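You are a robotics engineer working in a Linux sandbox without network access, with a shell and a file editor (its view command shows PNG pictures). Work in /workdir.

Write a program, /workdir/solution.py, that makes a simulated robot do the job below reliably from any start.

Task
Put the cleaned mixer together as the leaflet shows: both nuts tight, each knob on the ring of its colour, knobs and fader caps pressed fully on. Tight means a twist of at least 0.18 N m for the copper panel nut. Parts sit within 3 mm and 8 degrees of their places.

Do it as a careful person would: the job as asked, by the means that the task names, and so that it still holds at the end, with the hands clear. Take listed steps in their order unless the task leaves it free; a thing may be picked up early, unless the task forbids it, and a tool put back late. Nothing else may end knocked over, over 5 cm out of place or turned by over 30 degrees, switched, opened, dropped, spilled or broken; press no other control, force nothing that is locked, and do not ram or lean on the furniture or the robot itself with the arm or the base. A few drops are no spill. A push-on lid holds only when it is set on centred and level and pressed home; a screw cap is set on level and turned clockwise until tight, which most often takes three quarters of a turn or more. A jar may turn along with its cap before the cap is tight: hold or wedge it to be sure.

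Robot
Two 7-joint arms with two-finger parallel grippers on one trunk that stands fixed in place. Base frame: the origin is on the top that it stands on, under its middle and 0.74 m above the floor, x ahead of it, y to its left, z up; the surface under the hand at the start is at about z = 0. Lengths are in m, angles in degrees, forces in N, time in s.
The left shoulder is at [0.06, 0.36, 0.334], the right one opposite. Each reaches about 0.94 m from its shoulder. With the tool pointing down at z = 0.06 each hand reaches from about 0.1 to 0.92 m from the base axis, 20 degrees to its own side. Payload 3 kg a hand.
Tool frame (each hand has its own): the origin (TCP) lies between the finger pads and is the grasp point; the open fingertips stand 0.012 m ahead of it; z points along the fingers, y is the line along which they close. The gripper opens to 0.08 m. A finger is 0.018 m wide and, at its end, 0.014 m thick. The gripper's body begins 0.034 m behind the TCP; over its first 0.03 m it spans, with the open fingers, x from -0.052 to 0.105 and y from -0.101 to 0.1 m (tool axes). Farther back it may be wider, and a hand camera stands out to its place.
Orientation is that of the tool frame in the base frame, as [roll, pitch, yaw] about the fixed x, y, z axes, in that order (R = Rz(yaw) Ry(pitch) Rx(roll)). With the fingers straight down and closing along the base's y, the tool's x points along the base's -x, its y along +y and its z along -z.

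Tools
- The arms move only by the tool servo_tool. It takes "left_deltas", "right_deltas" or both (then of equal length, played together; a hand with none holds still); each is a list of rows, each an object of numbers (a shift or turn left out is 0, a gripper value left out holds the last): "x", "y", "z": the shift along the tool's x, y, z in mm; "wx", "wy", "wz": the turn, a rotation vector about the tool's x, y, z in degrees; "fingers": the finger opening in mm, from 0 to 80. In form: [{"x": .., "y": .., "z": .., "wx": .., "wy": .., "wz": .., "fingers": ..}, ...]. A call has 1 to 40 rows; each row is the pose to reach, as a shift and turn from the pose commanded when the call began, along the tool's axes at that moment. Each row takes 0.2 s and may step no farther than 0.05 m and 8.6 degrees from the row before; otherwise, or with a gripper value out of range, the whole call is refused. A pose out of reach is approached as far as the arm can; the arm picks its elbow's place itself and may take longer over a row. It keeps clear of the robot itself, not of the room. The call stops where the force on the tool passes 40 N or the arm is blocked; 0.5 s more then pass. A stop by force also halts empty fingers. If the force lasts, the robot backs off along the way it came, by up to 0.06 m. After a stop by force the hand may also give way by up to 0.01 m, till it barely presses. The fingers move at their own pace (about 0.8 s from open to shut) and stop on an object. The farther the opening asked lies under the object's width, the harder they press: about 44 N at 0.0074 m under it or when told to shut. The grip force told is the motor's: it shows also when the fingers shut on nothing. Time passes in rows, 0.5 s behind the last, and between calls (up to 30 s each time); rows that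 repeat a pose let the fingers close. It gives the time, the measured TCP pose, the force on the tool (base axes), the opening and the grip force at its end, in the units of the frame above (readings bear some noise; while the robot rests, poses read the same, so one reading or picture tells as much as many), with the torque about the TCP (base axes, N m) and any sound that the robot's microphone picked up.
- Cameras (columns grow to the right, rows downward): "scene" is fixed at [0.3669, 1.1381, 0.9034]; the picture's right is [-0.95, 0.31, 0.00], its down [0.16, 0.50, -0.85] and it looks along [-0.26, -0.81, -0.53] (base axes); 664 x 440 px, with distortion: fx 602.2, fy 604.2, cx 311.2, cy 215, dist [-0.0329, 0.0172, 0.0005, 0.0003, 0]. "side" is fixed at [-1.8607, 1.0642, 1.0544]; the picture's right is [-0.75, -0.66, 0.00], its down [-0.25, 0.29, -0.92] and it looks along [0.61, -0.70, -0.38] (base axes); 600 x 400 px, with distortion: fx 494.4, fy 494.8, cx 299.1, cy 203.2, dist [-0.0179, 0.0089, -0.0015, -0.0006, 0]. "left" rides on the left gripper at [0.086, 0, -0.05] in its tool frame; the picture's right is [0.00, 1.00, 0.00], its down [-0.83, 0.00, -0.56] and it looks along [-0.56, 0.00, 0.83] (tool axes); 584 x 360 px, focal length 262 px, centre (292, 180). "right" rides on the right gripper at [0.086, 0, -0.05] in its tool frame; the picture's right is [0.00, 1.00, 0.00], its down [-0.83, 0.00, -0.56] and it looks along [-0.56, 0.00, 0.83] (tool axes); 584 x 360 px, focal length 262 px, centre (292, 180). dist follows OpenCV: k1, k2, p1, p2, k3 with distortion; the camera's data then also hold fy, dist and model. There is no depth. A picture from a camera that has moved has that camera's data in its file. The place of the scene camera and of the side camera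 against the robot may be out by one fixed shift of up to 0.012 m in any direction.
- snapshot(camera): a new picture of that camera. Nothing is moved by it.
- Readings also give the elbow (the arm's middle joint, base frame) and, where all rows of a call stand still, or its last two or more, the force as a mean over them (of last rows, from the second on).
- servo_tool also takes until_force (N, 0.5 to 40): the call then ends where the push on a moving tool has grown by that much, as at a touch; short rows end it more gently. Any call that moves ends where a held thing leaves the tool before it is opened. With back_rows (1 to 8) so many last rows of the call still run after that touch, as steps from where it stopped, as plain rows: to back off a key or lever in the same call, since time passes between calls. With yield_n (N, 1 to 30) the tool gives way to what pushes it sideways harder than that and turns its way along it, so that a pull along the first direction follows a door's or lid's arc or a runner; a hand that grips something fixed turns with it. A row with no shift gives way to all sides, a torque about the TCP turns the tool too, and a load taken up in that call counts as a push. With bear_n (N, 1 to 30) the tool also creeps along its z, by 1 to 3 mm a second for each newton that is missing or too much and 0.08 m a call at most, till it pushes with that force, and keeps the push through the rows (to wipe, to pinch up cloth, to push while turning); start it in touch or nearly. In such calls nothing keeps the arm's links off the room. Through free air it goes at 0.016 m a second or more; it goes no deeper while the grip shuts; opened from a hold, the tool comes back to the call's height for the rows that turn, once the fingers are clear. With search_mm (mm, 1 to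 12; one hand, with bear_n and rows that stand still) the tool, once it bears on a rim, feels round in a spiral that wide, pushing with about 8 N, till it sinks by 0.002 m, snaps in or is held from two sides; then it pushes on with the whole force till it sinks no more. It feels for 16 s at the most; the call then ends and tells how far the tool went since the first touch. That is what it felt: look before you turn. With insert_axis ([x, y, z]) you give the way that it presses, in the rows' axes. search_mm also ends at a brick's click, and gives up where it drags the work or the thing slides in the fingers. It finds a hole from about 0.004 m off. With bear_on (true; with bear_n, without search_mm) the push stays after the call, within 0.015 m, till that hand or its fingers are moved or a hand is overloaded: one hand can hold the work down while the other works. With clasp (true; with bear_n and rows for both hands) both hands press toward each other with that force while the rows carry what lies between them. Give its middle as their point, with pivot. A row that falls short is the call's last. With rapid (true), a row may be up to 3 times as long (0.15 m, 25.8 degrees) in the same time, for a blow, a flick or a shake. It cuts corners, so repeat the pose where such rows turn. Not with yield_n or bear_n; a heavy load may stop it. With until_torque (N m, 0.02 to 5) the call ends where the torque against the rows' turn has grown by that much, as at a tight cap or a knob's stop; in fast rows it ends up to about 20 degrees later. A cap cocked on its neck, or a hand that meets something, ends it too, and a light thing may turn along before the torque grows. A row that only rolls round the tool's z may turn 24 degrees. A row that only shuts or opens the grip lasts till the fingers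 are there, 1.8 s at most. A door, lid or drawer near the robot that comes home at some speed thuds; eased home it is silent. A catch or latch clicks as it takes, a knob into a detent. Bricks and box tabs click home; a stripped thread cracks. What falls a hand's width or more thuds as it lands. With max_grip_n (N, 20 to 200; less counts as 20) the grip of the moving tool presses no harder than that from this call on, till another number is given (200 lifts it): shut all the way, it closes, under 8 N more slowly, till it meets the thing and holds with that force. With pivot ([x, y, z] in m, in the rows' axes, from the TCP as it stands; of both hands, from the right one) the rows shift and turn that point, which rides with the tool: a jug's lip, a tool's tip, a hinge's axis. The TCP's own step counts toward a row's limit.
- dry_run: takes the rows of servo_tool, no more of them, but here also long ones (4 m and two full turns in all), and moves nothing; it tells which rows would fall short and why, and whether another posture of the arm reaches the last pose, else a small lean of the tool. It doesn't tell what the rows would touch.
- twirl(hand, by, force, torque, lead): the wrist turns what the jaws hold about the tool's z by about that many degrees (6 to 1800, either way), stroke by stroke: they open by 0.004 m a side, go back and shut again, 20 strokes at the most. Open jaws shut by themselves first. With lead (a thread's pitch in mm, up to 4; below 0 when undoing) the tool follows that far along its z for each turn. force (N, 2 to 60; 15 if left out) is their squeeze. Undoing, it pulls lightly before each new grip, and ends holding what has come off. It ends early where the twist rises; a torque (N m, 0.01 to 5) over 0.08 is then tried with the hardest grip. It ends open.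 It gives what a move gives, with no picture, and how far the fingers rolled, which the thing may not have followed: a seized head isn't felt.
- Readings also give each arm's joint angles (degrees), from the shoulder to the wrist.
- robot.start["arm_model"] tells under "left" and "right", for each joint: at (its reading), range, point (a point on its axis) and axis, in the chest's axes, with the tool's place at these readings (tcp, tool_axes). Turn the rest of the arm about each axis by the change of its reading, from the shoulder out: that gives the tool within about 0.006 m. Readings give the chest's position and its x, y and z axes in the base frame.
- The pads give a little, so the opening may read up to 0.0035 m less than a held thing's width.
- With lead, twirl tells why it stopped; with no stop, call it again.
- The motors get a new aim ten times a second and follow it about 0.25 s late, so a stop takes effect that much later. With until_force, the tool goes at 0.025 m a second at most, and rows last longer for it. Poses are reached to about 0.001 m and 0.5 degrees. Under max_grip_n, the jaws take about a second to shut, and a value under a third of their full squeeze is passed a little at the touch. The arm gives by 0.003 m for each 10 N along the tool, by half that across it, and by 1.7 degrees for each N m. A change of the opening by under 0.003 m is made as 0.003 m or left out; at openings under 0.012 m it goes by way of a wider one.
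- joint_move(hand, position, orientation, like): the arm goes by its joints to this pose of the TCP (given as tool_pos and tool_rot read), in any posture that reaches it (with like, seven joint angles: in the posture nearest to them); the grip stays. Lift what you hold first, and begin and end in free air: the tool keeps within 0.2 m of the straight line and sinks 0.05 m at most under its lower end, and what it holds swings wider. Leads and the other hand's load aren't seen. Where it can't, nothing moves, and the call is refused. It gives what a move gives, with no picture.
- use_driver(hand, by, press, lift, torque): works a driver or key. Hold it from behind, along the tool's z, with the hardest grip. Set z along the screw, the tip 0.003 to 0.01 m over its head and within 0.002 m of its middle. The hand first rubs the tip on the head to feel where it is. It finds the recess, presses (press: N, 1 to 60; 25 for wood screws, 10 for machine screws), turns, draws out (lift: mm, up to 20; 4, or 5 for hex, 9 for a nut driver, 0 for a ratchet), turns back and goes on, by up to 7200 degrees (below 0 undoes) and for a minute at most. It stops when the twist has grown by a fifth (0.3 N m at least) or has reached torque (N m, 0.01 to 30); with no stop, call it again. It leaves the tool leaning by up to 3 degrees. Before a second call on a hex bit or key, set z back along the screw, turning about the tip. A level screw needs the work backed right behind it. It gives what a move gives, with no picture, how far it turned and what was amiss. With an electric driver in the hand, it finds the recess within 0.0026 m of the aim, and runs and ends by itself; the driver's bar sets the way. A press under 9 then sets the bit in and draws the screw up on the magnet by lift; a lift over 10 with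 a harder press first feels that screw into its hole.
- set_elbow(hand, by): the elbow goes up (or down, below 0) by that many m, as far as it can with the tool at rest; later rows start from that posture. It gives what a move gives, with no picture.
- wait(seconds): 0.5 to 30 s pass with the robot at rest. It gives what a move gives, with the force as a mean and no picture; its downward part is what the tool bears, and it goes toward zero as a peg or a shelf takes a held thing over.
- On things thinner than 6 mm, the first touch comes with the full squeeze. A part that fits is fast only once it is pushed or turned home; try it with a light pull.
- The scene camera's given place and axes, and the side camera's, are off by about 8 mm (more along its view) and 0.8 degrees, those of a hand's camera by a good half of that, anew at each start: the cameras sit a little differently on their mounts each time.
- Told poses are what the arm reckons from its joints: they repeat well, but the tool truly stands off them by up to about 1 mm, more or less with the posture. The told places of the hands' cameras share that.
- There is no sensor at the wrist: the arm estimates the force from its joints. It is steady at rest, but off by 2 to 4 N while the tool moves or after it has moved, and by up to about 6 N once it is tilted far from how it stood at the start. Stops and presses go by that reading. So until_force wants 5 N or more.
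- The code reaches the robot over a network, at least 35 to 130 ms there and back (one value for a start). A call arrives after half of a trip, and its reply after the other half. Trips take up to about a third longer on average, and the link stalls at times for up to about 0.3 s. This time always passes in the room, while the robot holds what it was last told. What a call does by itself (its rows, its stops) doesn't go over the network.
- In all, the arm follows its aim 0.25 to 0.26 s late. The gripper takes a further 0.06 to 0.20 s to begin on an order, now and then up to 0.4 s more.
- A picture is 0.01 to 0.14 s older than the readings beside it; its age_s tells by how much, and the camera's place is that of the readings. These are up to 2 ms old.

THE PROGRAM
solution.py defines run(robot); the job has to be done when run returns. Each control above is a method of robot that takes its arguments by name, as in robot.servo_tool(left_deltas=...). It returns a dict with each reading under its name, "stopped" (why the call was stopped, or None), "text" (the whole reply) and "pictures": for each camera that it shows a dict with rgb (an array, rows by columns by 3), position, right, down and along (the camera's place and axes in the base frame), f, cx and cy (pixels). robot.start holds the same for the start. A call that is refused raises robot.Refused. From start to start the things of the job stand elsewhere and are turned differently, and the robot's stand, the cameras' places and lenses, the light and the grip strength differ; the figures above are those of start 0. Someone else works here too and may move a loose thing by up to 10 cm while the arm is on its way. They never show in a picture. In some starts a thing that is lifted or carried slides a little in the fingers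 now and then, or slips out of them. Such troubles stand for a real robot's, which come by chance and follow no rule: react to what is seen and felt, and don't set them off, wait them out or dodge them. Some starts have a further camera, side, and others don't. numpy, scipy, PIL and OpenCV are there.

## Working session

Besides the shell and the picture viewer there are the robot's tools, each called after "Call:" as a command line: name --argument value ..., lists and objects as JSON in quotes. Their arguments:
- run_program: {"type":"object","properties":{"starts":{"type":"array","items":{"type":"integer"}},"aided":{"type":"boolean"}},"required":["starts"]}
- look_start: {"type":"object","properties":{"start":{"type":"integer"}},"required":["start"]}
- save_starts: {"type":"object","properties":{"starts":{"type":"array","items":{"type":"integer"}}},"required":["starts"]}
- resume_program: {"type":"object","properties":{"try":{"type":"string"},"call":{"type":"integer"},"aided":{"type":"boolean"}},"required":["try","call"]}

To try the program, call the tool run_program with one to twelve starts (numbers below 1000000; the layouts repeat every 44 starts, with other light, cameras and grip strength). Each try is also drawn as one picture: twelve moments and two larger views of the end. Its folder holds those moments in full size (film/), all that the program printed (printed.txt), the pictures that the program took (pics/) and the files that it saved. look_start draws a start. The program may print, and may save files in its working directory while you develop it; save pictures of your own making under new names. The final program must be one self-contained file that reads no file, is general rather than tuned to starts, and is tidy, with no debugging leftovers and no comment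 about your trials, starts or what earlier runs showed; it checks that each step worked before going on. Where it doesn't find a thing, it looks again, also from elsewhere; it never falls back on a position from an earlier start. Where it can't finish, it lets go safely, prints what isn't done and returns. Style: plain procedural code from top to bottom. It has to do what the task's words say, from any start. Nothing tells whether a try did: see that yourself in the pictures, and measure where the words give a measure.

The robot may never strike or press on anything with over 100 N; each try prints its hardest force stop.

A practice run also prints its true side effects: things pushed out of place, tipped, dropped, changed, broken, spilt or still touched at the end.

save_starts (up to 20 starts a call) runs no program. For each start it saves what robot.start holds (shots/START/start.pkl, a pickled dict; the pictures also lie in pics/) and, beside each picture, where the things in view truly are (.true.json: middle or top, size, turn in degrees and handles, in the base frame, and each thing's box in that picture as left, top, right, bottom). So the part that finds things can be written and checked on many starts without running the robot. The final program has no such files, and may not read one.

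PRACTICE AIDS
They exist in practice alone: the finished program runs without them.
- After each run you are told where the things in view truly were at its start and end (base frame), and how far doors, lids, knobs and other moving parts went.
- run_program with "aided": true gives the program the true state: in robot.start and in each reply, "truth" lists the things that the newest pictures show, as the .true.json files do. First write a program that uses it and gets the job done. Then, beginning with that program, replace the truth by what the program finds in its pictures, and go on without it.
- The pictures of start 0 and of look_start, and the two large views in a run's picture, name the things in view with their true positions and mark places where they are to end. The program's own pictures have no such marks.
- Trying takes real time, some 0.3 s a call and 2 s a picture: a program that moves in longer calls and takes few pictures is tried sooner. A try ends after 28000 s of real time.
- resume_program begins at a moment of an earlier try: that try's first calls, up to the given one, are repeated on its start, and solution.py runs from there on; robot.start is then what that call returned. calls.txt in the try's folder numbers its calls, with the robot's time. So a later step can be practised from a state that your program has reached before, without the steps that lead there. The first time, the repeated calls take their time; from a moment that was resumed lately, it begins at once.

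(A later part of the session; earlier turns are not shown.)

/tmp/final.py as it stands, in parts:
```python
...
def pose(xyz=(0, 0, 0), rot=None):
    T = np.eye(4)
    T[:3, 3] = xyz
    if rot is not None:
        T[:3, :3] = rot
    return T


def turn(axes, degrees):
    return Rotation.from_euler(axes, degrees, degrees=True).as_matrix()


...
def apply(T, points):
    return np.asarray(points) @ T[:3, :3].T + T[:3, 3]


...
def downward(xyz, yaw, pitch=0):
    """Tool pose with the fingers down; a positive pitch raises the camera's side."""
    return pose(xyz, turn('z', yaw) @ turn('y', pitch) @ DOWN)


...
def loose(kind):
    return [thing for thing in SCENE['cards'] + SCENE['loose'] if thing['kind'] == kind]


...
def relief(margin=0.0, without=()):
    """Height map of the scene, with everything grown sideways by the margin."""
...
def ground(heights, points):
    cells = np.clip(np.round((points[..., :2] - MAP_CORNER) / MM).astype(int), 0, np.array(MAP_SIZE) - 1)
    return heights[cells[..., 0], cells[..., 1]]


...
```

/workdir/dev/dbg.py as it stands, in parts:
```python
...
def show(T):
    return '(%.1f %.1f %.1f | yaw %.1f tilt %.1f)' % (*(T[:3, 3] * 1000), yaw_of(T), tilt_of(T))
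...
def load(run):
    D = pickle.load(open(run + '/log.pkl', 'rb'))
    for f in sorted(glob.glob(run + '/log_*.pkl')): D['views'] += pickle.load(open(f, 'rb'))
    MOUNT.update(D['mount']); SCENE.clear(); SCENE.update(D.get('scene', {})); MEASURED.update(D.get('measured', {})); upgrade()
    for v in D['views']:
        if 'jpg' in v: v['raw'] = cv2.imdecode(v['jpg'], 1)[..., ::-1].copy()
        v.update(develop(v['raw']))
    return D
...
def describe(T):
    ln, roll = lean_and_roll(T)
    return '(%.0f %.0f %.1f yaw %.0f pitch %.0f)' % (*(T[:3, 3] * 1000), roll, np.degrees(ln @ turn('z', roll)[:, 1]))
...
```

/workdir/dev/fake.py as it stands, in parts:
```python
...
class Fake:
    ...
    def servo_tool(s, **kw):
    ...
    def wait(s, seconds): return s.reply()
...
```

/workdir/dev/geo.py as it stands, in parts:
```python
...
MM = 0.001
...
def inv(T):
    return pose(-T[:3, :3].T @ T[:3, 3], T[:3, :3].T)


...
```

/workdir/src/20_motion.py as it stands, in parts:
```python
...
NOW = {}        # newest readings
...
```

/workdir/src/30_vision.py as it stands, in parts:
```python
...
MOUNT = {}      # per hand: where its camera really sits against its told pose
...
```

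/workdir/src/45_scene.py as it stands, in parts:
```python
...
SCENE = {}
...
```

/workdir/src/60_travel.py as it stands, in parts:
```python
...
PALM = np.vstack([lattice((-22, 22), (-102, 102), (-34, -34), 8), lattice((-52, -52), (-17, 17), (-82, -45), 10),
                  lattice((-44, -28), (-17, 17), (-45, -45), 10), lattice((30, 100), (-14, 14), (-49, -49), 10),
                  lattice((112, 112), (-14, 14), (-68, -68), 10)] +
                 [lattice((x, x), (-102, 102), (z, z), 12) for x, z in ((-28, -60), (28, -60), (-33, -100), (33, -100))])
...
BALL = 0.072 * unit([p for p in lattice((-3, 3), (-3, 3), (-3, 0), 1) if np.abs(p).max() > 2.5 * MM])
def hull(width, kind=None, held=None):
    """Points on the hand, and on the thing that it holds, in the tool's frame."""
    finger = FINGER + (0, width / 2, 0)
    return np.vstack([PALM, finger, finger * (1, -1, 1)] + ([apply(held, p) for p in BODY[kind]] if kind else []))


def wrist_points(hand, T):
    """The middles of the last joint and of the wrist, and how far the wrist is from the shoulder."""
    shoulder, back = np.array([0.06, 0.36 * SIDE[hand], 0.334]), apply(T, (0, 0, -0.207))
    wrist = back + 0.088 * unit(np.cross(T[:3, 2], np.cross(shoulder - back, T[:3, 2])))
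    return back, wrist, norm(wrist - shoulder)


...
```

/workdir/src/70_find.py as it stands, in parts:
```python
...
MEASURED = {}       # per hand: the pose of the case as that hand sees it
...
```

```bash
cd /workdir && cat src/10_geo.py src/40_models.py src/45_scene.py
```

```text
import cv2
import numpy as np
from scipy.optimize import least_squares
from scipy.spatial.transform import Rotation

MM = 0.001
HANDS = ('left', 'right')
OTHER = {'left': 'right', 'right': 'left'}
SIDE = {'left': 1, 'right': -1}
UP = np.array([0.0, 0.0, 1.0])


# ------------------------------------------------------------------ poses

def pose(xyz=(0, 0, 0), rot=None):
    T = np.eye(4)
    T[:3, 3] = xyz
    if rot is not None:
        T[:3, :3] = rot
    return T


def turn(axes, degrees):
    return Rotation.from_euler(axes, degrees, degrees=True).as_matrix()


def spin(vector):
    return Rotation.from_rotvec(vector).as_matrix()


def nudge(six):
    return pose(six[:3], spin(six[3:6]))


def six_of(T):
    return np.r_[T[:3, 3], Rotation.from_matrix(T[:3, :3]).as_rotvec()]


def inv(T):
    return pose(-T[:3, :3].T @ T[:3, 3], T[:3, :3].T)


def apply(T, points):
    return np.asarray(points) @ T[:3, :3].T + T[:3, 3]


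def raised(T, height):
    return pose((0, 0, height)) @ T


def norm(v):
    return np.linalg.norm(v, axis=-1)


def unit(v):
    return np.asarray(v) / np.maximum(norm(v), 1e-12)[..., None]


def wrap(degrees, period=360):
    return (degrees + period / 2) % period - period / 2


def yaw_of(T):
    return np.degrees(np.arctan2(T[1, 0], T[0, 0]))


def tilt_of(T):
    return np.degrees(np.arccos(np.clip(T[2, 2], -1, 1)))


def gap(A, B):
    """Distance and angle (degrees) between two poses."""
    d = six_of(inv(A) @ B)
    return norm(d[:3]), np.degrees(norm(d[3:]))


def swing(a, b):
    """Rotation vector of the shortest turn from direction a to direction b."""
    axis = np.cross(a, b)
    return unit(axis) * np.arctan2(norm(axis), np.dot(a, b))


# ------------------------------------------------------------------ the large parts
# Their frames: x towards the mixer's rear, z up. Dimensions in mm.

CHANNELS = (-55, 0, 55)
BLUE_X, WHITE_X, LEVER_X, PIN_X = 38, 3, -40, 65
STUDS = ((66, -91), (66, 91))
BOARD_Z = 12 * MM
PANEL_Z = 26.5 * MM                         # its upper face where it lies at first
RAIL_Z, RIM_Z = 18 * MM, 40 * MM            # above the case's foot
PCB, PLATE = 1.6 * MM, 2 * MM               # thicknesses


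def ramp(value, low, high):
    return np.clip((value - low) / (high - low), 0, 1)


def tint(rgb, weights):
    return rgb @ weights / (rgb.sum(-1) + 30)


def panel_channels(rgb):
    grey = rgb.mean(-1).astype(np.float32)
    return np.dstack([ramp(tint(rgb, BLUE), 0.15, 0.3), ramp(grey / (cv2.blur(grey, (9, 9)) + 5), 0.85, 0.6)])


def panel_pattern(x, y):
    y = np.abs(np.abs(y) - np.where(np.abs(y) > 27, 55, 0))
    r = np.hypot(x - BLUE_X, y)
    return np.dstack([1.0 * ((r > 5) & (r < 12)) - 0.5 * ((r > 15) & (r < 20)),
                      1.0 * ((np.abs(x - LEVER_X) < 20) & (y < 2.5) | (np.hypot(x - WHITE_X, y) < 4))])


def case_channels(rgb):
    grey = rgb.mean(-1).astype(np.float32)
    return np.dstack([ramp(grey / (cv2.blur(grey, (21, 21)) + 5), 1.1, 1.6) * ramp(tint(rgb, BLUE), -0.1, -0.05),
                      ramp(tint(rgb, BLUE), -0.08, -0.03) * ramp(grey, 130, 90) * ramp(tint(rgb, BLUE), 0.25, 0.15)])


def case_pattern(x, y):
    x, y = np.abs(x), np.abs(y)
    return np.dstack([1.0 * ((np.abs(x - PIN_X) < 6) & (y < 78)) - 0.3 * ((x < 50) & (y < 90)),
                      0.1 * ((x < 50) & (y < 90))])


def card_channels(rgb):
    blue, green = tint(rgb, np.array([0, -1, 1])), tint(rgb, GREEN)
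    return np.dstack([ramp(green, -0.025, 0.005) * ramp(blue, 0.09, 0.05) * ramp(np.maximum(green, -blue), 0, 0.02),
                      ramp(blue, 0.0, 0.04) * ramp(green, 0.03, 0.08)])


def card_pattern(x, y):
    inside, near = (np.abs(x) < 71) & (np.abs(y) < 19), (np.abs(x) < 84) & (np.abs(y) < 31)
    fader = (np.abs(x + 37) < 26) & (np.abs(y) < 10)
    pots = (np.abs(np.abs(x - 20) - 17.5) < 10) & (np.abs(y) < 10)
    return np.dstack([1.0 * (inside & ~fader & ~pots) - 0.6 * (near & ~inside),
                      1.0 * pots - 0.5 * fader - 0.6 * (near & ~inside)])


PANEL = {    # origin: the middle of its upper face
    'edges': np.vstack([circle(BLUE_X, y, 0, 12.5, BLUE, 24) for y in CHANNELS] +
                       [circle(WHITE_X, y, 0, 4.8, -LIGHT, 10) for y in CHANNELS] +
                       [rectangle((-60.7, -19.3), (y - 2.75, y + 2.75), 0, -LIGHT, step=6) for y in CHANNELS] +
                       [circle(x, y, 0, 3.5, -LIGHT, 8) for x, y in STUDS]),
    'boxes': [box((-46, 26), (y - 6, y + 6), (19, 30)) for y in (-92.5, 92.5)] +
             [box((x - 5, x + 5), (y - 5, y + 5), (0, 20)) for x in (-40, 20) for y in (-92.5, 92.5)],
    'channels': panel_channels, 'pattern': panel_pattern, 'radius': 0.095, 'size': (0.085, 0.105)}

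CASE = {     # origin: midway between the upper faces of its rails
    'edges': np.vstack([rectangle((x - 7, x + 7), (-80, 80), 0, LIGHT, wall=-1) for x in (-PIN_X, PIN_X)]),
    'boxes': [box((-85, -82), (-105, 105), (-18, 22)), box((82, 85), (-105, 105), (-18, 22)),
              box((-85, 85), (-105, -102), (-18, 22)), box((-85, 85), (102, 105), (-18, 22)),
              box((56, 85), (-105, -83), (-18, 22)), box((56, 85), (83, 105), (-18, 22))] +
             [box((x - 4, x + 4), (y - 4, y + 4), (0, 9)) for x in (-PIN_X, PIN_X) for y in CHANNELS],
    'channels': case_channels, 'pattern': case_pattern, 'radius': 0.11, 'size': (0.085, 0.105)}

CARD = {     # origin: the middle of the circuit board's upper face
    'edges': np.vstack([rectangle((-72, 72), (-20, 20), 0, GREEN, wall=1.6, step=3)] +
                       [rectangle((x - 8, x + 8), (-7.5, 7.5), 12, np.array([0, -1.0, 1]), wall=-1) for x in (WHITE_X, BLUE_X)]),
    'boxes': [box((-60, -15), (-6, 6), (0, 12)), box((-45, -35), (-2, 2), (0, 37)),
              box((16, 23), (-17, -10), (0, 10)), box((48, 56), (10, 17), (0, 10))] +
             [box((x - 8, x + 8), (-7.5, 7.5), (0, 12)) for x in (WHITE_X, BLUE_X)] +
             [box((x - 4, x + 4), (-4, 4), (0, 37)) for x in (WHITE_X, BLUE_X)],
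    'channels': card_channels, 'pattern': card_pattern, 'radius': 0.085, 'size': (0.09, 0.025)}

LYING = (20, 20, 0.5, 0.1, 0.1, 10)         # slack of a thing that lies flat at a known height
FREE = (20, 20, 10, 5, 5, 10)


def panel_in(view, z):
    """The panel's pose, if the view shows it at about that level."""
    rough, score = match(view, PANEL, z)[0]
    T, share = max((fit([view], PANEL, rough @ pose((0, y * MM, 0)), FREE, (6, 4, 3, 2, 2)) for y in CHANNELS), key=lambda r: r[1])
    return T if score > 0.4 and share > 0.6 else None


def card_near(view, rough):
    """A card's pose from a rough one, turned so that its pots are at +x; None if it isn't there."""
    tops = np.array([(x, y, 12) for x in (BLUE_X - 6, BLUE_X - 4, BLUE_X + 4, BLUE_X + 6) for y in (-6, -4, 4, 6)]) * MM
    T, share = fit([view], CARD, rough, FREE)
    blue = [tint(sample(view['rgb'], project(view, apply(T, tops * (side, 1, 1)))), BLUE).mean() for side in (1, -1)]
    if blue[1] > blue[0]:
        T, share = fit([view], CARD, T @ pose(rot=turn('z', 180)), FREE)
    return T if share > 0.8 and visible(view, apply(T, CARD['edges'][:, :3])).mean() > 0.5 else None


def leaflet_in(views, case):
    """The middle of the leaflet's foot, from where its pale paper meets the table behind the case."""
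    local = np.array([(x, y, 0) for x in (-9, -5, 5, 9) for y in range(-250, 251, 5)]) * MM
    inside = (local[:, 0] > 0) & (np.abs(local[:, 1]) < 0.21)
    options = [pose((*apply(case, (x, y, 0))[:2], 0), turn('z', yaw_of(case) + yaw))
               for x in np.arange(0.1, 0.16, 0.004) for y in np.arange(-0.16, 0.161, 0.008) for yaw in (-2, 0, 2)]
    points, paper = np.array([apply(T, local) for T in options]), 0
    for view in views:
        rgb = sample(view['rgb'], project(view, points))
        pale = ramp(tint(rgb, BLUE), -0.14, -0.08) * ramp(rgb.mean(-1), 50, 70)
        paper += (2 * pale - 1) * visible(view, points.reshape(-1, 3)).reshape(pale.shape)
    return options[np.argmax(paper @ np.where(inside, 1, -1))]


def mount_from(views, panel):
    """How the camera sits on its hand, and the panel's pose, from several views of the panel; None if they disagree."""
    poses = [panel_in(view, panel[2, 3]) for view in views]
    if any(T is None for T in poses):
        return None
    seen = [(view, find_edges(view, PANEL, T, 2)) for view, T in zip(views, poses)]

    def errors(p):
        mount, T = nudge(p[:6]), panel @ nudge(p[6:])
        return [misses(view, hits, T, view['told'] @ mount)[hits[3]] for view, hits in seen] + \
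               [p[:3] / 0.01, p[3:6] / 0.004, p[9:11] / 0.002, [on_strips * (T[2, 3] - PANEL_Z) / 0.00003]]

    best, on_strips = np.zeros(12), False
    for loss in ('linear', 'linear', 'soft_l1'):
        best = least_squares(lambda p: np.concatenate(errors(p)), best, loss=loss, f_scale=0.3, x_scale=0.01).x
        on_strips = abs((panel @ nudge(best[6:]))[2, 3] - PANEL_Z) < 5 * MM and tilt_of(panel @ nudge(best[6:])) < 2.5
    note('calibration', views[0]['hand'], best[:3] / MM, np.degrees(best[3:6]), [round(np.median(np.abs(e)), 2) for e in errors(best)[:len(seen)]])
    if max(np.median(np.abs(e)) for e in errors(best)[:len(seen)]) > 0.7:
        return None
    return nudge(best[:6]), panel @ nudge(best[6:])


# ------------------------------------------------------------------ what stands where

# Things are dicts with their 'kind' and 'pose', fitted ones also with their 'place' on the mixer.
# 'rest' is where the panel lay at first, on its strips. 'board' is where the case stood at first, on the work board.
# 'ghosts' are poses where a part seemed to lie twice, and there was none.
SCENE = {}
SEAT_Z = {'card': PCB, 'panel': 24 * MM, 'nut': 31 * MM, 'blue': 35 * MM, 'white': 35 * MM, 'cap': 34 * MM}     # in the case's frame
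MAP_CORNER, MAP_SIZE = np.array([-0.2, -0.9]), (1000, 1800)      # a height map with 1 mm cells
CASE_BODY = [box((-85, 85), (-105, 105), (-18, -15))] + [box((x - 7, x + 7), (-80, 80), (-18, 0)) for x in (-PIN_X, PIN_X)] + \
            [box((x - 3, x + 3), (y - 3, y + 3), (22, 32)) for x, y in STUDS] + CASE['boxes']
CARD_BODY = [box((x, x + 24), (-20, 20), (-1.6, 0)) for x in range(-72, 72, 24)] + CARD['boxes']
PANEL_BODY = [box((-85, 85), (y, y + 30), (-2, 0)) for y in range(-105, 105, 30)] + PANEL['boxes']
FIXTURES = {'board': [box((-205, 105), (-400, 400), (-30, -18))], 'case': CASE_BODY, 'rest': [box((-75, 75), (-90, 90), (-14, -2))],
            'leaflet': [box((x - 3, 190), (-220, 220), (0, min(2 * x + 8, 275))) for x in range(0, 136, 4)]}
MODEL = {'card': CARD, 'panel': PANEL}


def seat_on(case, kind, place):
    return case @ pose((place[0] * MM, place[1] * MM, SEAT_Z[kind]))


def is_fitted(kind, place):
    return any(thing['kind'] == kind and thing['place'] == place for thing in SCENE['fitted'])


def loose(kind):
    return [thing for thing in SCENE['cards'] + SCENE['loose'] if thing['kind'] == kind]


def forget(thing):
    for name in ('cards', 'loose', 'fitted'):
        SCENE[name] = [other for other in SCENE[name] if other is not thing]


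def note_fitted(thing, place):
    forget(thing)
    thing.update(place=place, pose=seat_on(SCENE['case'], thing['kind'], place), views=[])
    SCENE['fitted'].append(thing)


def level_at(T, z):
    return pose((*T[:2, 3], z), turn('z', yaw_of(T)))


def note_case(case):
    """Takes a new pose of the case into the scene, with all that is fitted to it."""
    SCENE['case'] = level_at(case, BOARD_Z + RAIL_Z)
    for thing in SCENE['fitted']:
        thing['pose'] = seat_on(SCENE['case'], thing['kind'], thing['place'])


def mixer_model(in_the_way=()):
    """The outline of the case with all that is fitted so far."""
    edges, boxes = [CASE['edges']], CASE['boxes'] + list(in_the_way)
    for thing in SCENE['fitted']:
        kind, offset = thing['kind'], seat_on(np.eye(4), thing['kind'], thing['place'])[:3, 3]
        if kind in MODEL:
            edges.append(MODEL[kind]['edges'] + np.r_[offset, np.zeros(7)])
            boxes += [b + offset for b in (CARD_BODY if kind == 'card' else PANEL_BODY)]
        else:
            boxes.append(offset + np.outer((-0.5, 0.5), SIZE[kind]))
    return {'edges': np.vstack(edges), 'boxes': boxes}


def case_near(views, rough):
    """The case's pose from a rough one, with the share of its edges that agree."""
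    if abs(yaw_of(rough)) > 90:
        rough = rough @ pose(rot=turn('z', 180))
    model, shifts = mixer_model(), (0, -10, 10, -20, 20, -30, 30) + ((-55, 55) if is_fitted('panel', (0, 0)) else ())
    return max((fit(views, model, rough @ pose((0, y * MM, 0)), (20, 20, 1, 0.1, 0.1, 10)) for y in shifts), key=lambda r: r[1])


def corners(low_high):
    return np.array([(x, y, z) for x in low_high[:, 0] for y in low_high[:, 1] for z in low_high[:, 2]])


def solids(without):
    """The corner points of everything that the hand has to keep clear of."""
    found = [apply(SCENE[name], corners(b)) for name, boxes in FIXTURES.items() for b in boxes]
    for thing in SCENE['cards'] + SCENE['loose'] + SCENE['fitted'] + [SCENE['panel']]:
        if not any(thing is other for other in without):
            found += [apply(thing['pose'], points) for points in BODY[thing['kind']]]
    return found


def relief(margin=0.0, without=()):
    """Height map of the scene, with everything grown sideways by the margin."""
    heights = np.zeros(MAP_SIZE, np.float32)
    for points in sorted(solids(without), key=lambda p: p[:, 2].max()):
        cells = np.round((points[:, :2] - MAP_CORNER)[:, ::-1] / MM).astype(np.int32)
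        cv2.fillConvexPoly(heights, cv2.convexHull(cells), float(points[:, 2].max()))
    size = 2 * round(margin / MM) + 1
    return cv2.dilate(heights, cv2.getStructuringElement(cv2.MORPH_ELLIPSE, (size, size)))


def ground(heights, points):
    cells = np.clip(np.round((points[..., :2] - MAP_CORNER) / MM).astype(int), 0, np.array(MAP_SIZE) - 1)
    return heights[cells[..., 0], cells[..., 1]]


def headroom(heights, points):
    """How far the points are above the height map, at the least."""
    return (points[..., 2] - ground(heights, points)).min(-1)
```

```bash
cd /workdir && cat dev/a61.py dev/lib.py dev/build.sh dev/notes.sh dev/dbg.py; ls runs/033_start58; sed -n 305,325p runs/033_start58/calls.txt | cut -c1-400
```

```text
exec(open('/workdir/dev/lib.py').read())
import sys
d=pickle.load(open('runs/028_start23/cp_step1.pkl','rb'))
MOUNT.update(d['mount']); SCENE.update(d['scene']); MEASURED.update(d['measured']); NOW.update(d['now'])
print(show(SCENE['board']))
part=min(loose('nut'),key=lambda p:norm(from_shoulder('left',p['pose'][:3,3])))
H=relief(2*MM,[part])
rows=[]
for o in small_grasps(part):
    pts=hull(o['opening'])
    for h in HANDS:
        lift=max(0,2*MM-clearance(h,o['tool'],pts,H))
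        T=raised(o['tool'],lift)
        col=norm(from_shoulder('left',apply(T,PALM).T).T).min()
        rows.append((-col,describe(T),h,round(o['cost']),round(lift*1000,1),round(o['lift']*1000,1),round(strain(h,T),2),round(wrist_points(h,T)[2]*1000)))
rows.sort()
ok=[r for r in rows if r[4]<=r[5]]
print(len(rows),len(ok))
for r in sorted([r for r in ok if r[6]<1],key=lambda r:r[3]+50*r[6])[:24]: print([round(float(x),3) if not isinstance(x,str) else x for x in r])
print()
print()
import glob
for _f in sorted(glob.glob('/workdir/src/*.py')) + ['/workdir/dev/dbg.py']:
    exec(compile(open(_f).read(), _f, 'exec'))
def save(f, im): cv2.imwrite(f, np.ascontiguousarray(np.clip(im, 0, 255).astype(np.uint8)[..., ::-1]))
def tile(ims, cols):
    H = max(i.shape[0] for i in ims); W = max(i.shape[1] for i in ims)
    M = np.zeros(((len(ims) + cols - 1) // cols * H, cols * W, 3), np.uint8)
    for k, i in enumerate(ims): M[k // cols * H:k // cols * H + i.shape[0], k % cols * W:k % cols * W + i.shape[1]] = np.clip(i, 0, 255)
    return M
def overlay(view, model, T, sc=2, finder=None):
    im = cv2.resize(np.clip(view['rgb'], 0, 255).astype(np.uint8), None, fx=sc, fy=sc, interpolation=cv2.INTER_CUBIC)
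    hits = (finder or find_edges)(view, model, T, 2)
    if len(hits[0]):
        r = misses(view, hits, T)
        for p, ok, e in zip(project(view, apply(T, hits[0])), hits[3], r):
            cv2.circle(im, tuple(np.round((p + 0.5) * sc - 0.5).astype(int).tolist()), 1, (255, 255, 0) if ok and abs(e) < 1 else (255, 0, 255), -1)
    return im
def old_views(run, tag, hand):
    out = []
    for l in pickle.load(open(run + '/log.pkl', 'rb')):
        if l['tag'] == tag and l['h'] == hand:
            pic = l['pic']
            axes = Rotation.from_matrix(np.array([pic['right'], pic['down'], pic['along']]).T).as_matrix()
            out.append({'hand': hand, 'rgb': cv2.GaussianBlur(np.asarray(pic['rgb'], np.float32), (0, 0), 0.6), 'told': pose(pic['position'], axes), 'f': pic['f'], 'centre': np.array([pic['cx'], pic['cy']]) - 0.5, 'tool': pose(l['pos'], turn('xyz', l['rot'])), 'opening': l['w']})
    return out
#!/bin/bash
# build.sh main.py [checkpoint.pkl] : development build
cd /workdir; cat src/*.py dev/dbg.py > solution.py
if [ -n "$2" ]; then python3 -c "
import sys,zlib,base64,pickle
b=open('$2','rb').read(); print('STATE =',repr(base64.b64encode(zlib.compress(b)).decode())); print('call',pickle.loads(b)['calls'],file=sys.stderr)" >> solution.py; else echo "STATE = None" >> solution.py; fi
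cat "$1" >> solution.py; python3 -c "import ast;ast.parse(open('solution.py').read())"
#!/bin/bash
# notes.sh run [from-call] [to-call] [width]: condensed notes
python3 - "$@" <<'PY'
import sys,re
a=sys.argv; lo=int(a[2]) if len(a)>2 else 0; hi=int(a[3]) if len(a)>3 else 10**9; W=int(a[4]) if len(a)>4 else 170
n=0; c=0; last=None
for l in open('/workdir/runs/'+a[1]+'/notes.txt'):
    m=re.match(r'\[ *([\d.]+) #(\d+)\]',l)
    if m: c=int(m[2])
    if not lo<=c<=hi: continue
    if 'dry run fails' in l: n+=1; continue
    if n: print('   (%d dry runs failed)'%n); n=0
    l=re.sub(r"np.float64|servo |stopped: |\(\w+ hand\)|, 'insert_axis': \[.*?\]|'","",l.rstrip())
    l=re.sub(r' +',' ',l)
    body=l.split(']',1)[-1]
    if body!=last: print(l[:W])
    last=body
PY
import pickle, time, base64, zlib, traceback
np.set_printoptions(precision=2, suppress=True, linewidth=200)
LOG = []
OUT = []
DBG = {'calls': 0, 'truth': None}
class Proxy:
    def __init__(self, robot):
        self._r = robot; self.start = robot.start; self.Refused = robot.Refused
    def __getattr__(self, name):
        f = getattr(self._r, name)
        def g(**kw):
            DBG['calls'] += 1
            try:
                r = f(**kw)
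            except self.Refused as e:
                note('  REFUSED', name, str(e)[:300]); raise
            if r.get('truth'): DBG['truth'] = r['truth']
            if name not in ('snapshot', 'servo_tool', 'dry_run'):
                NOW.update(r); h = kw.get('hand', 'left')
                note('  ' + name, {k: (np.round(v, 3).tolist() if k in ('position', 'orientation', 'like') else v) for k, v in kw.items() if k not in ('orientation', 'like')}, 'stopped:', r['stopped'], 'pos', np.array(r[h + '_tool_pos']) * 1000, 'F', r[h + '_ft_force'], 'M', r[h + '_moment'], 'w', r[h + '_gripper_width'], 'q', r[h + '_joint angles'], extra_text(r))
            return r
        return g
def begin(robot):
    OUT[:] = [open('notes.txt', 'w')]
    DBG['truth'] = DBG['truth0'] = robot.start.get('truth')
    if robot.start.get('clock', 0) > 1 and STATE: restore(STATE)
    return Proxy(robot)
TAG = ['']
def note(*a):
    if OUT:
        print('[%6.1f #%d]' % (NOW.get('clock', 0), DBG['calls']), *a, file=OUT[0], flush=True)
    else:
        print(*a)
def extra_text(reply):
    return ' | '.join([l for l in reply['text'].split('\n') if l.split(':')[0] not in KNOWN and 'joints allow' not in l and 'stops so far' not in l and 'mean force' not in l and l != reply['stopped']])[:500]
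def trace(rows, options, reply):
    if reply['stopped'] or set(options) - {'until_force', 'max_grip_n'} or DBG.get('verbose') or list(rows.values())[0][-1].get('wz', 0) > 30 and 'x' not in list(rows.values())[0][-1]:
        h = list(rows)[0]
        note('  servo', list(rows), len(rows[h]), options, 'stopped:', short(reply['stopped']), 'pos', np.array(reply[h + '_tool_pos']) * 1000, 'F', reply[h + '_ft_force'], 'M', reply[h + '_moment'], 'w', reply[h + '_gripper_width'], reply[h + '_gripper_force'])
    if extra_text(reply): note('   text:', extra_text(reply))
KNOWN = {'head pan, tilt', 'clock', 'chest position', 'chest axes', 'truth'} | {h + k for h in ('left', 'right') for k in ('_tool_pos', '_tool_rot', '_ft_force', '_moment', '_gripper_width', '_gripper_force', '_joint angles', '_elbow')}
def record(view, pic):
    d = {k: v for k, v in view.items() if k not in ('rgb', 'light')}
    d.update(jpg=cv2.imencode('.jpg', np.asarray(pic['rgb'])[..., ::-1], [cv2.IMWRITE_JPEG_QUALITY, 97, cv2.IMWRITE_JPEG_SAMPLING_FACTOR, cv2.IMWRITE_JPEG_SAMPLING_FACTOR_444])[1], tag=TAG[0], clock=NOW.get('clock'), mount=MOUNT.get(view['hand']), truth=DBG['truth'], q=NOW[view['hand'] + '_joint angles'], call=DBG['calls'])
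    view['id'] = d['id'] = len(LOG)
    LOG.append(d)
def dump(**extra):
    pickle.dump(dict(views=LOG[:40], mount=dict(MOUNT), scene=slim(), measured=MEASURED, **extra), open('log.pkl', 'wb'))
    for k in range(40, len(LOG), 40): pickle.dump(LOG[k:k + 40], open('log_%03d.pkl' % k, 'wb'))
def checkpoint(name):
    if any(abs(DBG['calls'] - c) < 1 for c in DBG.setdefault('cps', [])) and name in ('cards', 'panel'): return
    DBG['cps'].append(DBG['calls'])
    note('CHECKPOINT', name)
    pickle.dump(dict(mount=dict(MOUNT), scene=slim(), measured=MEASURED, calls=DBG['calls'], now={k: v for k, v in NOW.items() if k not in ('pictures', 'text')}, truth0=DBG['truth0']), open('cp_%s.pkl' % name, 'wb'))
def restore(blob):
    d = pickle.loads(zlib.decompress(base64.b64decode(blob)))
    MOUNT.update(d['mount']); SCENE.update(d['scene']); MEASURED.update(d.get('measured', {})); DBG['calls'] = d['calls']; DBG['truth0'] = d['truth0']
    for k, v in d['now'].items(): NOW.setdefault(k, v)
    upgrade()
def upgrade():
    SCENE.setdefault('ghosts', [])
    if 'board' not in SCENE and 'case' in SCENE:
        SCENE['board'] = SCENE['case']
        for h in HANDS:
            if (h, 'case') in MEASURED: MEASURED[h] = MEASURED[h, 'case']
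        for c, y in zip([t for t in SCENE['fitted'] if t['kind'] == 'card'], (55, 0, -55)): c['place'] = (0, y)
        if gap(SCENE['panel']['pose'], SCENE['case'])[0] < 0.04: note_fitted(SCENE['panel'], (0, 0))
def show(T):
    return '(%.1f %.1f %.1f | yaw %.1f tilt %.1f)' % (*(T[:3, 3] * 1000), yaw_of(T), tilt_of(T))
def truth_near(name, xyz):
    ts = [t for t in DBG['truth'] or [] if name in t['name']]
    if not ts: return None
    t = min(ts, key=lambda t: norm(np.array(t['centre']) - xyz))
    return t['centre'], t['yaw'], t['tilt']
def load(run):
    D = pickle.load(open(run + '/log.pkl', 'rb'))
    for f in sorted(glob.glob(run + '/log_*.pkl')): D['views'] += pickle.load(open(f, 'rb'))
    MOUNT.update(D['mount']); SCENE.clear(); SCENE.update(D.get('scene', {})); MEASURED.update(D.get('measured', {})); upgrade()
    for v in D['views']:
        if 'jpg' in v: v['raw'] = cv2.imdecode(v['jpg'], 1)[..., ::-1].copy()
        v.update(develop(v['raw']))
    return D
def short(s):
    return s and s.split('; the commanded')[0].replace('the force on the tool changed by as much as was asked', 'touch').replace('stopped in ', '')

def slim():
    return {k: [dict(t, views=[]) if isinstance(t, dict) and t.get('views') else t for t in v] if isinstance(v, list) else v for k, v in SCENE.items()}
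def describe(T):
    ln, roll = lean_and_roll(T)
    return '(%.0f %.0f %.1f yaw %.0f pitch %.0f)' % (*(T[:3, 3] * 1000), roll, np.degrees(ln @ turn('z', roll)[:, 1]))
TRUE_NAME = {'nut': 'panel nut', 'blue': 'blue knob', 'white': 'white knob', 'cap': 'fader cap', 'card': 'card', 'panel': 'mixer panel'}
def check(kind, T):
    c = apply(T, {'card': (0, 0, 0.0175), 'panel': (0, 0, 0.0135)}.get(kind, (0, 0, 0)))
    t = truth_near(TRUE_NAME[kind], c)
    return '' if t is None else 'TRUE-est %s tilt %d/%d%s' % (np.round((np.array(t[0]) - c) * 1000, 1), t[2], tilt_of(T), ' dyaw %.0f' % wrap(t[1] + 90 - yaw_of(T), 180) if kind in ('card', 'panel', 'cap') else '')
calls.txt
cp_cards.pkl
cp_final.pkl
cp_panel.pkl
cp_step0.pkl
cp_step1.pkl
cp_step10.pkl
cp_step2.pkl
cp_step3.pkl
cp_step4.pkl
cp_step5.pkl
cp_step6.pkl
cp_step7.pkl
cp_step8.pkl
cp_step9.pkl
cp_survey.pkl
film
film.png
log.pkl
log_040.pkl
notes.txt
pics
printed.txt
solution.py
305 703.5 s servo_tool
306 708.3 s servo_tool
307 712.0 s servo_tool
308 715.6 s servo_tool
309 720.2 s joint_move
310 722.6 s joint_move
311 722.8 s dry_run
312 727.0 s servo_tool
313 727.1 s snapshot
314 733.5 s dry_run
315 736.9 s servo_tool
316 737.0 s snapshot
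317 744.5 s dry_run
318 745.5 s servo_tool
319 748.8 s servo_tool
320 750.4 s servo_tool
321 751.0 s servo_tool
322 752.7 s dry_run
323 754.0 s servo_tool
324 757.2 s servo_tool
325 761.1 s servo_tool
```

```bash
cd /workdir && dev/notes.sh 033_start58 295 345 330; cat runs/033_start58/printed.txt | head -20; ls runs/033_start58/film | head -20
```

```text
[ 680.6 #295] grasp blue left (171 -262 16.6 yaw -106 pitch -24) move cost 212 open 28
[ 691.4 #298] gripped 15.6 for 15.7 33.9 off [0.43 0.2 0.38]
[ 692.5 #300] set down blue (370 -237 29.1 yaw -90 pitch -24) cost 110
[ 720.2 #309] joint_move {hand: left, position: [0.36, 0.62, 0.28]} None pos [360.1 620.3 279.8] F [-1.3, 0.1, -0.2] M [0.06, -0.08, -0.21] w 0.0296 q [-40.3, -22.5, -0.6, 150.4, -0.4, 52.0, -20.7]
[ 722.6 #310] joint_move {hand: right, position: [0.36, -0.62, 0.28]} None pos [ 360.1 -619.9 280.1] F [0.5, 1.0, -0.8] M [-0.25, 0.0, -0.04] w 0.028 q [-40.2, -22.6, -0.6, 150.5, -0.7, 52.0, -20.6]
[ 722.6 #311] grasp blue right (370 -244 28.8 yaw 90 pitch -28) move cost 145 open 28
[ 727.0 #313] agreement 0.74
[ 727.0 #313] inspect blue (369.7 -238.3 20.3 | yaw -180.0 tilt 90.0)
[ 727.0 #314] grasp blue right (370 -232 28.5 yaw 90 pitch 52) move cost 148 open 28
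[ 736.9 #316] agreement 0.87
[ 736.9 #316] inspect blue (369.9 -240.0 21.0 | yaw -14.4 tilt 180.0)
[ 736.9 #317] grasp blue right (370 -234 28.5 yaw 90 pitch 52) move cost 248 open 28
[ 750.4 #320] [right] 2 {} row 2 : the force on the tool passed its limit at 154 N (the readings are from after the stop) pos [ 369.3 -232.7 27.6] F [-0.1, 10.2, -2.3] M [-0.69, -0.01, 0.12] w 0.0156 33.8
[ 750.4 #320] gripped 15.6 for 15.8 33.8 off [-0.64 1.43 -0.88]
[ 751.0 #321] [right] 3 {} row 1 : the force on the tool passed its limit at 121 N (the readings are from after the stop) pos [ 369. -234.4 28.2] F [0.6, 1.9, -2.3] M [-0.12, 0.28, 0.16] w 0.0156 33.7
[ 751.0 #322] set down blue (400 -277 28.8 yaw 90 pitch -28) cost 128
[ 761.1 #325] [right] 16 {until_force: 7} row 16 : touch pos [ 400.2 -277.6 30.6] F [0.4, 1.7, 0.2] M [-0.24, 0.05, 0.01] w 0.0155 33.8
[ 773.3 #330] grasp blue left (400 -267 29.7 yaw -90 pitch -28) move cost 145 open 28
[ 781.1 #333] agreement 0.64
[ 781.1 #333] inspect blue (398.5 -274.4 20.3 | yaw -179.5 tilt 90.0)
[ 781.1 #334] grasp blue left (398 -271 28.8 yaw -90 pitch -28) move cost 146 open 28
[ 789.5 #337] gripped 15.0 for 15.8 34.7 off [0.47 0.07 0.08]
   (1 dry runs failed)
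[ 790.7 #340] set down blue (362 -240 28.5 yaw -180 pitch 52) cost 31
[ 801.6 #345] grasp blue left (370 -241 30.1 yaw 180 pitch 0) straight cost 8 open 28
The mixer is put together.
00_0s.png
01_43s.png
02_88s.png
03_113s.png
04_160s.png
05_225s.png
06_351s.png
07_508s.png
08_712s.png
09_833s.png
10_982s.png
11_1094s.png
```

```bash
cd /workdir && cat src/99_run.py; cat > /tmp/probe.py <<'EOF'
import numpy as np
def run(robot):
    def pr(r): print({k: r[k] for k in r if k.startswith('right_')}, r['stopped'] if 'stopped' in r else '')
    pr(robot.start)
    for c in ('scene', 'side', 'right'):
        try: robot.snapshot(camera=c)
        except robot.Refused as e: print(e)
    pr(robot.wait(seconds=1))
    pr(robot.servo_tool(right_deltas=[{}] * 2))
    pr(robot.servo_tool(right_deltas=[{'fingers': 20}] * 2))
    pr(robot.servo_tool(right_deltas=[{'fingers': 0}] * 2))
    for c in ('scene', 'right'):
        robot.snapshot(camera=c)
EOF
cp /tmp/probe.py solution.py
```

```text
# ------------------------------------------------------------------ the job

def prepare(robot):
    """Finds the large things and calibrates both cameras; tells whether that worked."""
    views = find_layout(robot)
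    if views is None or not all(calibrate(robot, hand) and measure_case(robot, hand) for hand in HANDS):
        return False
    note_layout(views)
    for view in views:
        add_cards(view)
    return True


def fit_small_parts(robot):
    """Fits the nuts, knobs and caps, looks them over and fits again what has come off; gives what is not on."""
    TAG[0] = 'survey'
    if not SCENE['loose']: # dev
        survey(robot)
    for _ in range(2):
        for kind, place in SMALL_STEPS:
            if not is_fitted(kind, place): checkpoint('step%d' % SMALL_STEPS.index((kind, place)))
            if not is_fitted(kind, place) and not fit_small(robot, kind, place):
                return [step for step in SMALL_STEPS if not is_fitted(*step)]
        checkpoint('final')
        TAG[0] = 'final'
        views = view_mixer(robot, 'left')
        missing = [(kind, place) for kind, place in SMALL_STEPS if not is_on(views, kind, place)]
        if not missing:
            break
        SCENE['fitted'] = [thing for thing in SCENE['fitted'] if (thing['kind'], thing['place']) not in missing]
        SCENE['loose'] = []
    return missing


def assemble(robot):
    """Does the leaflet's steps in their order; gives a list of what is not done."""
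    if not MEASURED and not prepare(robot):
        return ['the case and the panel were not found, so nothing is fitted']
    checkpoint('cards')
    if not fit_cards(robot):
        return ['not all cards are in, so the panel, nuts, knobs and caps are off']
    checkpoint('panel')
    if not is_fitted('panel', (0, 0)) and not fit_panel(robot):
        return ['the panel is not seated, so the nuts, knobs and caps are off']
    checkpoint('survey')
    return [f'the {NAMES[kind]} at {place} mm is not on' for kind, place in fit_small_parts(robot)]


def withdraw(robot):
    """Sets down whatever a hand still holds and takes both hands away from the work."""
    for hand in HANDS:
        if holding(hand):
            lower(robot, hand, raised(tool(hand), 0.013 - tool(hand)[2, 3]), 0.003)
            let_go(robot, {'hand': hand}, 0.014)
    for hand in HANDS:
        if 'case' in SCENE:
            park(robot, hand)


def run(robot):
    NOW.update(robot.start)
    MOUNT.update(left=np.eye(4), right=np.eye(4))
    for state in (SCENE, MEASURED, HEARD, DOUBTS):
        state.clear()
    SCENE.update(cards=[], loose=[], fitted=[], ghosts=[])
    robot = begin(robot)
    try:
        undone = assemble(robot)
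    except Exception as error:
        note(traceback.format_exc())
        undone = [f'the work broke off with {len(SCENE["fitted"])} of 15 parts fitted: {error!r}']
    withdraw(robot)
    print('Not done: ' + '; '.join(undone + DOUBTS) if undone + DOUBTS else 'The mixer is put together.')
    note('END', undone, DOUBTS)
    dump()
```

Call:
resume_program --try "033_start58" --call 319

```text
start 58: the program ran to its end; ended at 754 s after 9 calls; force stops 1, the hardest at 84 N; side effects: mx blue0 is still touched; picture: runs/034_start58/film.png
truly, at the start (base frame, m): channel card middle [0.42, -0.17, 0.031], turned -90.0 degrees; channel card middle [0.37, -0.236, 0.031], turned -88.0 degrees; channel card middle [0.394, -0.37, 0.031], turned 39.0 degrees; mixer panel middle [0.41, 0.26, 0.04], turned -90.0 degrees; copper panel nut middle [0.215, 0.281, 0.019], turned -55.0 degrees; copper panel nut middle [0.189, 0.141, 0.007], turned -166.0 degrees; blue knob middle [0.169, -0.265, 0.009], turned 37.0 degrees; white knob middle [0.298, 0.163, 0.021], turned -23.0 degrees; fader cap middle [0.253, -0.359, 0.02], turned 126.0 degrees; blue knob middle [0.239, 0.168, 0.021], turned 13.0 degrees; white knob middle [0.186, -0.01, 0.009], turned 26.0 degrees; fader cap middle [0.18, -0.208, 0.008], turned -42.0 degrees; blue knob middle [0.251, 0.115, 0.021], turned -19.0 degrees; white knob middle [0.185, -0.06, 0.009], turned -35.0 degrees; fader cap middle [0.249, -0.147, 0.02], turned 163.0 degrees; mixer leaflet middle [0.639, -0.028, 0.133], turned -91.0 degrees
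truly, at the end (base frame, m): mixer panel middle [0.415, 0.001, 0.067], turned -91.0 degrees; blue knob middle [0.369, -0.241, 0.022], turned 53.0 degrees; white knob middle [0.298, 0.163, 0.021], turned -23.0 degrees; fader cap middle [0.253, -0.359, 0.019], turned 126.0 degrees; white knob middle [0.186, -0.01, 0.009], turned 26.0 degrees; fader cap middle [0.18, -0.208, 0.008], turned -42.0 degrees; white knob middle [0.185, -0.06, 0.009], turned -35.0 degrees; fader cap middle [0.249, -0.147, 0.019], turned 163.0 degrees; brown job board middle [0.365, 0.0, 0.012], turned -90.0 degrees; mixer case middle [0.415, 0.0, 0.037], turned -90.0 degrees; mixer leaflet middle [0.639, -0.028, 0.133], turned -91.0 degrees
{'right_tool_pos': [0.3697, -0.2341, 0.0292], 'right_tool_rot': [-179.7, -51.2, -90.0], 'right_ft_force': [0.6, 0.5, 1.6], 'right_moment': [0.38, 0.12, 0.03], 'right_gripper_width': 0.028, 'right_gripper_force': 0.0, 'right_joint angles': [28.5, 26.1, 9.5, 141.6, -49.0, 62.4, -8.4], 'right_elbow': [0.2399, -0.247, 0.5821]} None
{'right_tool_pos': [0.3697, -0.234, 0.0291], 'right_tool_rot': [-179.6, -51.2, -90.0], 'right_ft_force': [-1.6, 0.3, 5.3], 'right_mean force': [-0.29, 1.94, 1.35], 'right_moment': [1.06, 0.06, 0.18], 'right_gripper_width': 0.028, 'right_gripper_force': 0.0, 'right_joint angles': [28.5, 26.1, 9.5, 141.6, -49.1, 62.4, -8.4], 'right_elbow': [0.2399, -0.247, 0.5821]} None
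{'right_tool_pos': [0.3697, -0.2338, 0.0291], 'right_tool_rot': [-179.7, -51.1, -90.0], 'right_ft_force': [0.1, 2.1, 1.7], 'right_mean force': [-0.07, 1.76, 1.26], 'right_moment': [0.26, 0.19, 0.01], 'right_gripper_width': 0.028, 'right_gripper_force': 0.0, 'right_joint angles': [28.5, 26.1, 9.5, 141.6, -49.1, 62.3, -8.4], 'right_elbow': [0.2399, -0.247, 0.5821]} None
{'right_tool_pos': [0.3696, -0.2332, 0.0284], 'right_tool_rot': [-179.8, -50.9, -90.1], 'right_ft_force': [-0.2, 1.4, 3.0], 'right_mean force': [-0.2, 1.21, 2.83], 'right_moment': [0.56, 0.06, 0.08], 'right_gripper_width': 0.02, 'right_gripper_force': 0.1, 'right_joint angles': [28.4, 26.1, 9.5, 141.6, -48.9, 62.1, -8.5], 'right_elbow': [0.2399, -0.247, 0.5821]} None
{'right_tool_pos': [0.3693, -0.2336, 0.0281], 'right_tool_rot': [179.8, -50.7, -89.6], 'right_ft_force': [2.0, 3.3, -1.3], 'right_mean force': [0.36, 0.43, 1.92], 'right_moment': [-0.25, 0.24, -0.11], 'right_gripper_width': 0.0156, 'right_gripper_force': 34.1, 'right_joint angles': [28.3, 26.0, 9.5, 141.7, -48.9, 61.9, -8.8], 'right_elbow': [0.2399, -0.2481, 0.5821]} stopped in row 2 (right hand): the force on the tool passed its limit at 84 N (the readings are from after the stop); the commanded pose is now the measured one
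```

```bash
cd /workdir && ls runs/034_start58/pics; python3 -c "
import cv2,glob,numpy as np
fs=sorted(glob.glob('runs/034_start58/pics/*.png')); print(fs)
ims=[cv2.imread(f) for f in fs if 'scene' in f or 'side' in f][-3:]
print([i.shape for i in ims])
cv2.imwrite('/tmp/p.png',np.hstack([cv2.resize(i,(int(i.shape[1]*700/i.shape[0]),700),interpolation=cv2.INTER_CUBIC) for i in ims[:2]]))
"
```

```text
367_scene.json
367_scene.png
368_side.json
368_side.png
369_right.json
369_right.png
374_scene.json
374_scene.png
375_right.json
375_right.png
['runs/034_start58/pics/367_scene.png', 'runs/034_start58/pics/368_side.png', 'runs/034_start58/pics/369_right.png', 'runs/034_start58/pics/374_scene.png', 'runs/034_start58/pics/375_right.png']
[(440, 664, 3), (400, 600, 3), (440, 664, 3)]
```

View /tmp/p.png

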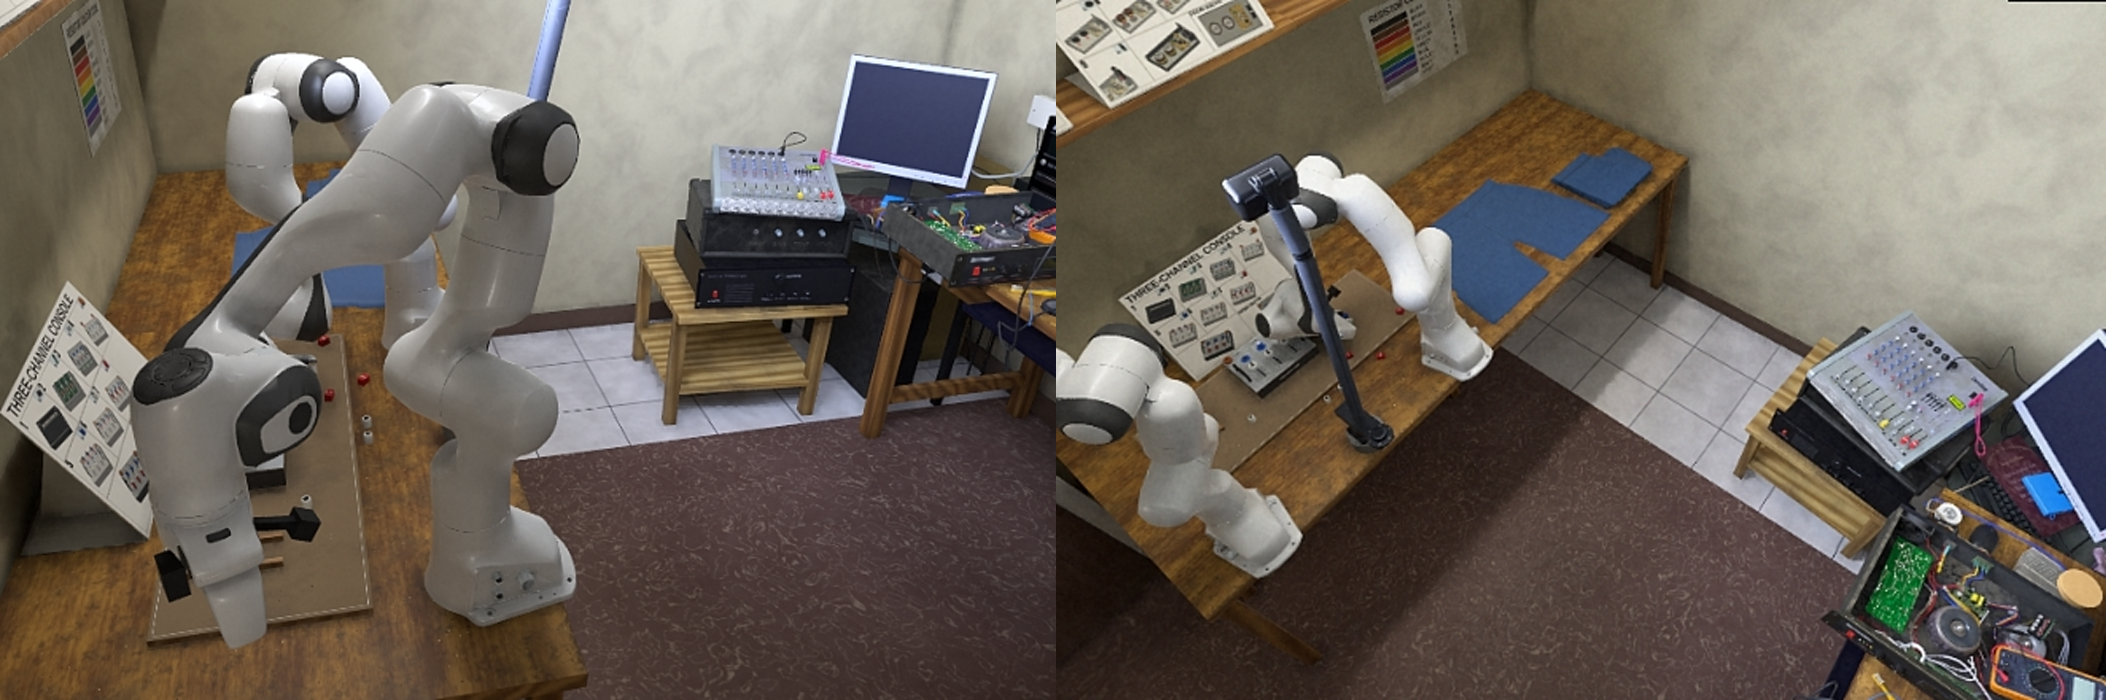

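```bash
cd /workdir && python3 -c "
import cv2,glob,numpy as np
a=cv2.imread('runs/034_start58/pics/368_side.png')[130:250,80:220]
b=cv2.imread('runs/034_start58/pics/367_scene.png')[200:420,60:240]
c=cv2.imread('runs/034_start58/pics/369_right.png')
cv2.imwrite('/tmp/p.png',np.hstack([cv2.resize(i,(int(i.shape[1]*640/i.shape[0]),640),interpolation=cv2.INTER_CUBIC) for i in (a,b,c[:,120:460])]))
"
cat > dev/a62.py <<'EOF'
exec(open('/workdir/dev/lib.py').read())
d=pickle.load(open('runs/033_start58/cp_step4.pkl','rb'))
print(d['calls'])
MOUNT.update(d['mount']); SCENE.update(d['scene']); MEASURED.update(d['measured']); NOW.update(d['now'])
print(show(SCENE['case']), [(t['kind'],t['place']) for t in SCENE['fitted']])
H=relief(2*MM,loose('blue'))
for T in (downward((0.370,-0.2341,0.0285),90,52), pose([0.3697, -0.2341, 0.0292],turn('xyz',[-179.7, -51.2, -90.0])), pose([0.3693, -0.2336, 0.0281],turn('xyz',[179.8, -50.7, -89.6]))):
    back,wrist,_=wrist_points('right',T)
    print(describe(T), back, wrist)
    for name,p in (('palm',apply(T,PALM)),('finger',apply(T,hull(0.028)[len(PALM):])),('back',back+BALL),('wrist',wrist+BALL)):
        c=p[:,2]-ground(H,p); k=c.argmin(); print('  ',name,round(c[k]*1000,1),p[k]*1000, apply(inv(T),p[k])*1000)
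EOF
python3 dev/a62.py
```

```text
290
(414.7 1.3 30.0 | yaw -0.5 tilt 0.0) [('card', (0, 55)), ('card', (0, 0)), ('card', (0, -55)), ('panel', (0, 0)), ('nut', (66, -91)), ('nut', (66, 91)), ('blue', (38, -55)), ('blue', (38, 0))]
(370 -234 28.5 yaw 90 pitch 52) [ 0.37 -0.07  0.16] [ 0.31 -0.11  0.21]
   palm 3.2 [ 387.   -166.63   15.23] [-52. -17. -45.]
   finger 2.0 [ 356.   -238.02   14.02] [-9. 14. 12.]
   back 3.6 [370.   -93.75  87.64] [ -39.81    0.   -147.01]
   wrist 83.1 [366.33 -90.55 167.13] [  20.86    3.67 -198.47]
(370 -234 29.2 yaw 90 pitch 51) [ 0.37 -0.07  0.16] [ 0.31 -0.11  0.21]
   palm 4.8 [ 352.46 -166.52   16.82] [-52.  17. -45.]
   finger 2.6 [ 341.76 -237.93   14.57] [-9. 28. 12.]
   back 6.6 [368.62 -95.55  90.6 ] [ -38.97    0.32 -146.46]
   wrist 88.6 [328.82 -90.76 142.63] [  -1.42   39.92 -183.  ]
(369 -234 28.1 yaw 90 pitch 51) [ 0.37 -0.07  0.16] [ 0.31 -0.11  0.21]
   palm 4.3 [ 385.98 -165.77   16.32] [-52. -17. -45.]
   finger 1.5 [ 397.28 -237.07   13.47] [ -9. -28.  12.]
   back 6.9 [368.9  -96.18  90.9 ] [ -38.44   -0.05 -146.12]
   wrist 88.7 [329.15 -91.69 142.75] [  -1.34   39.79 -182.51]
```

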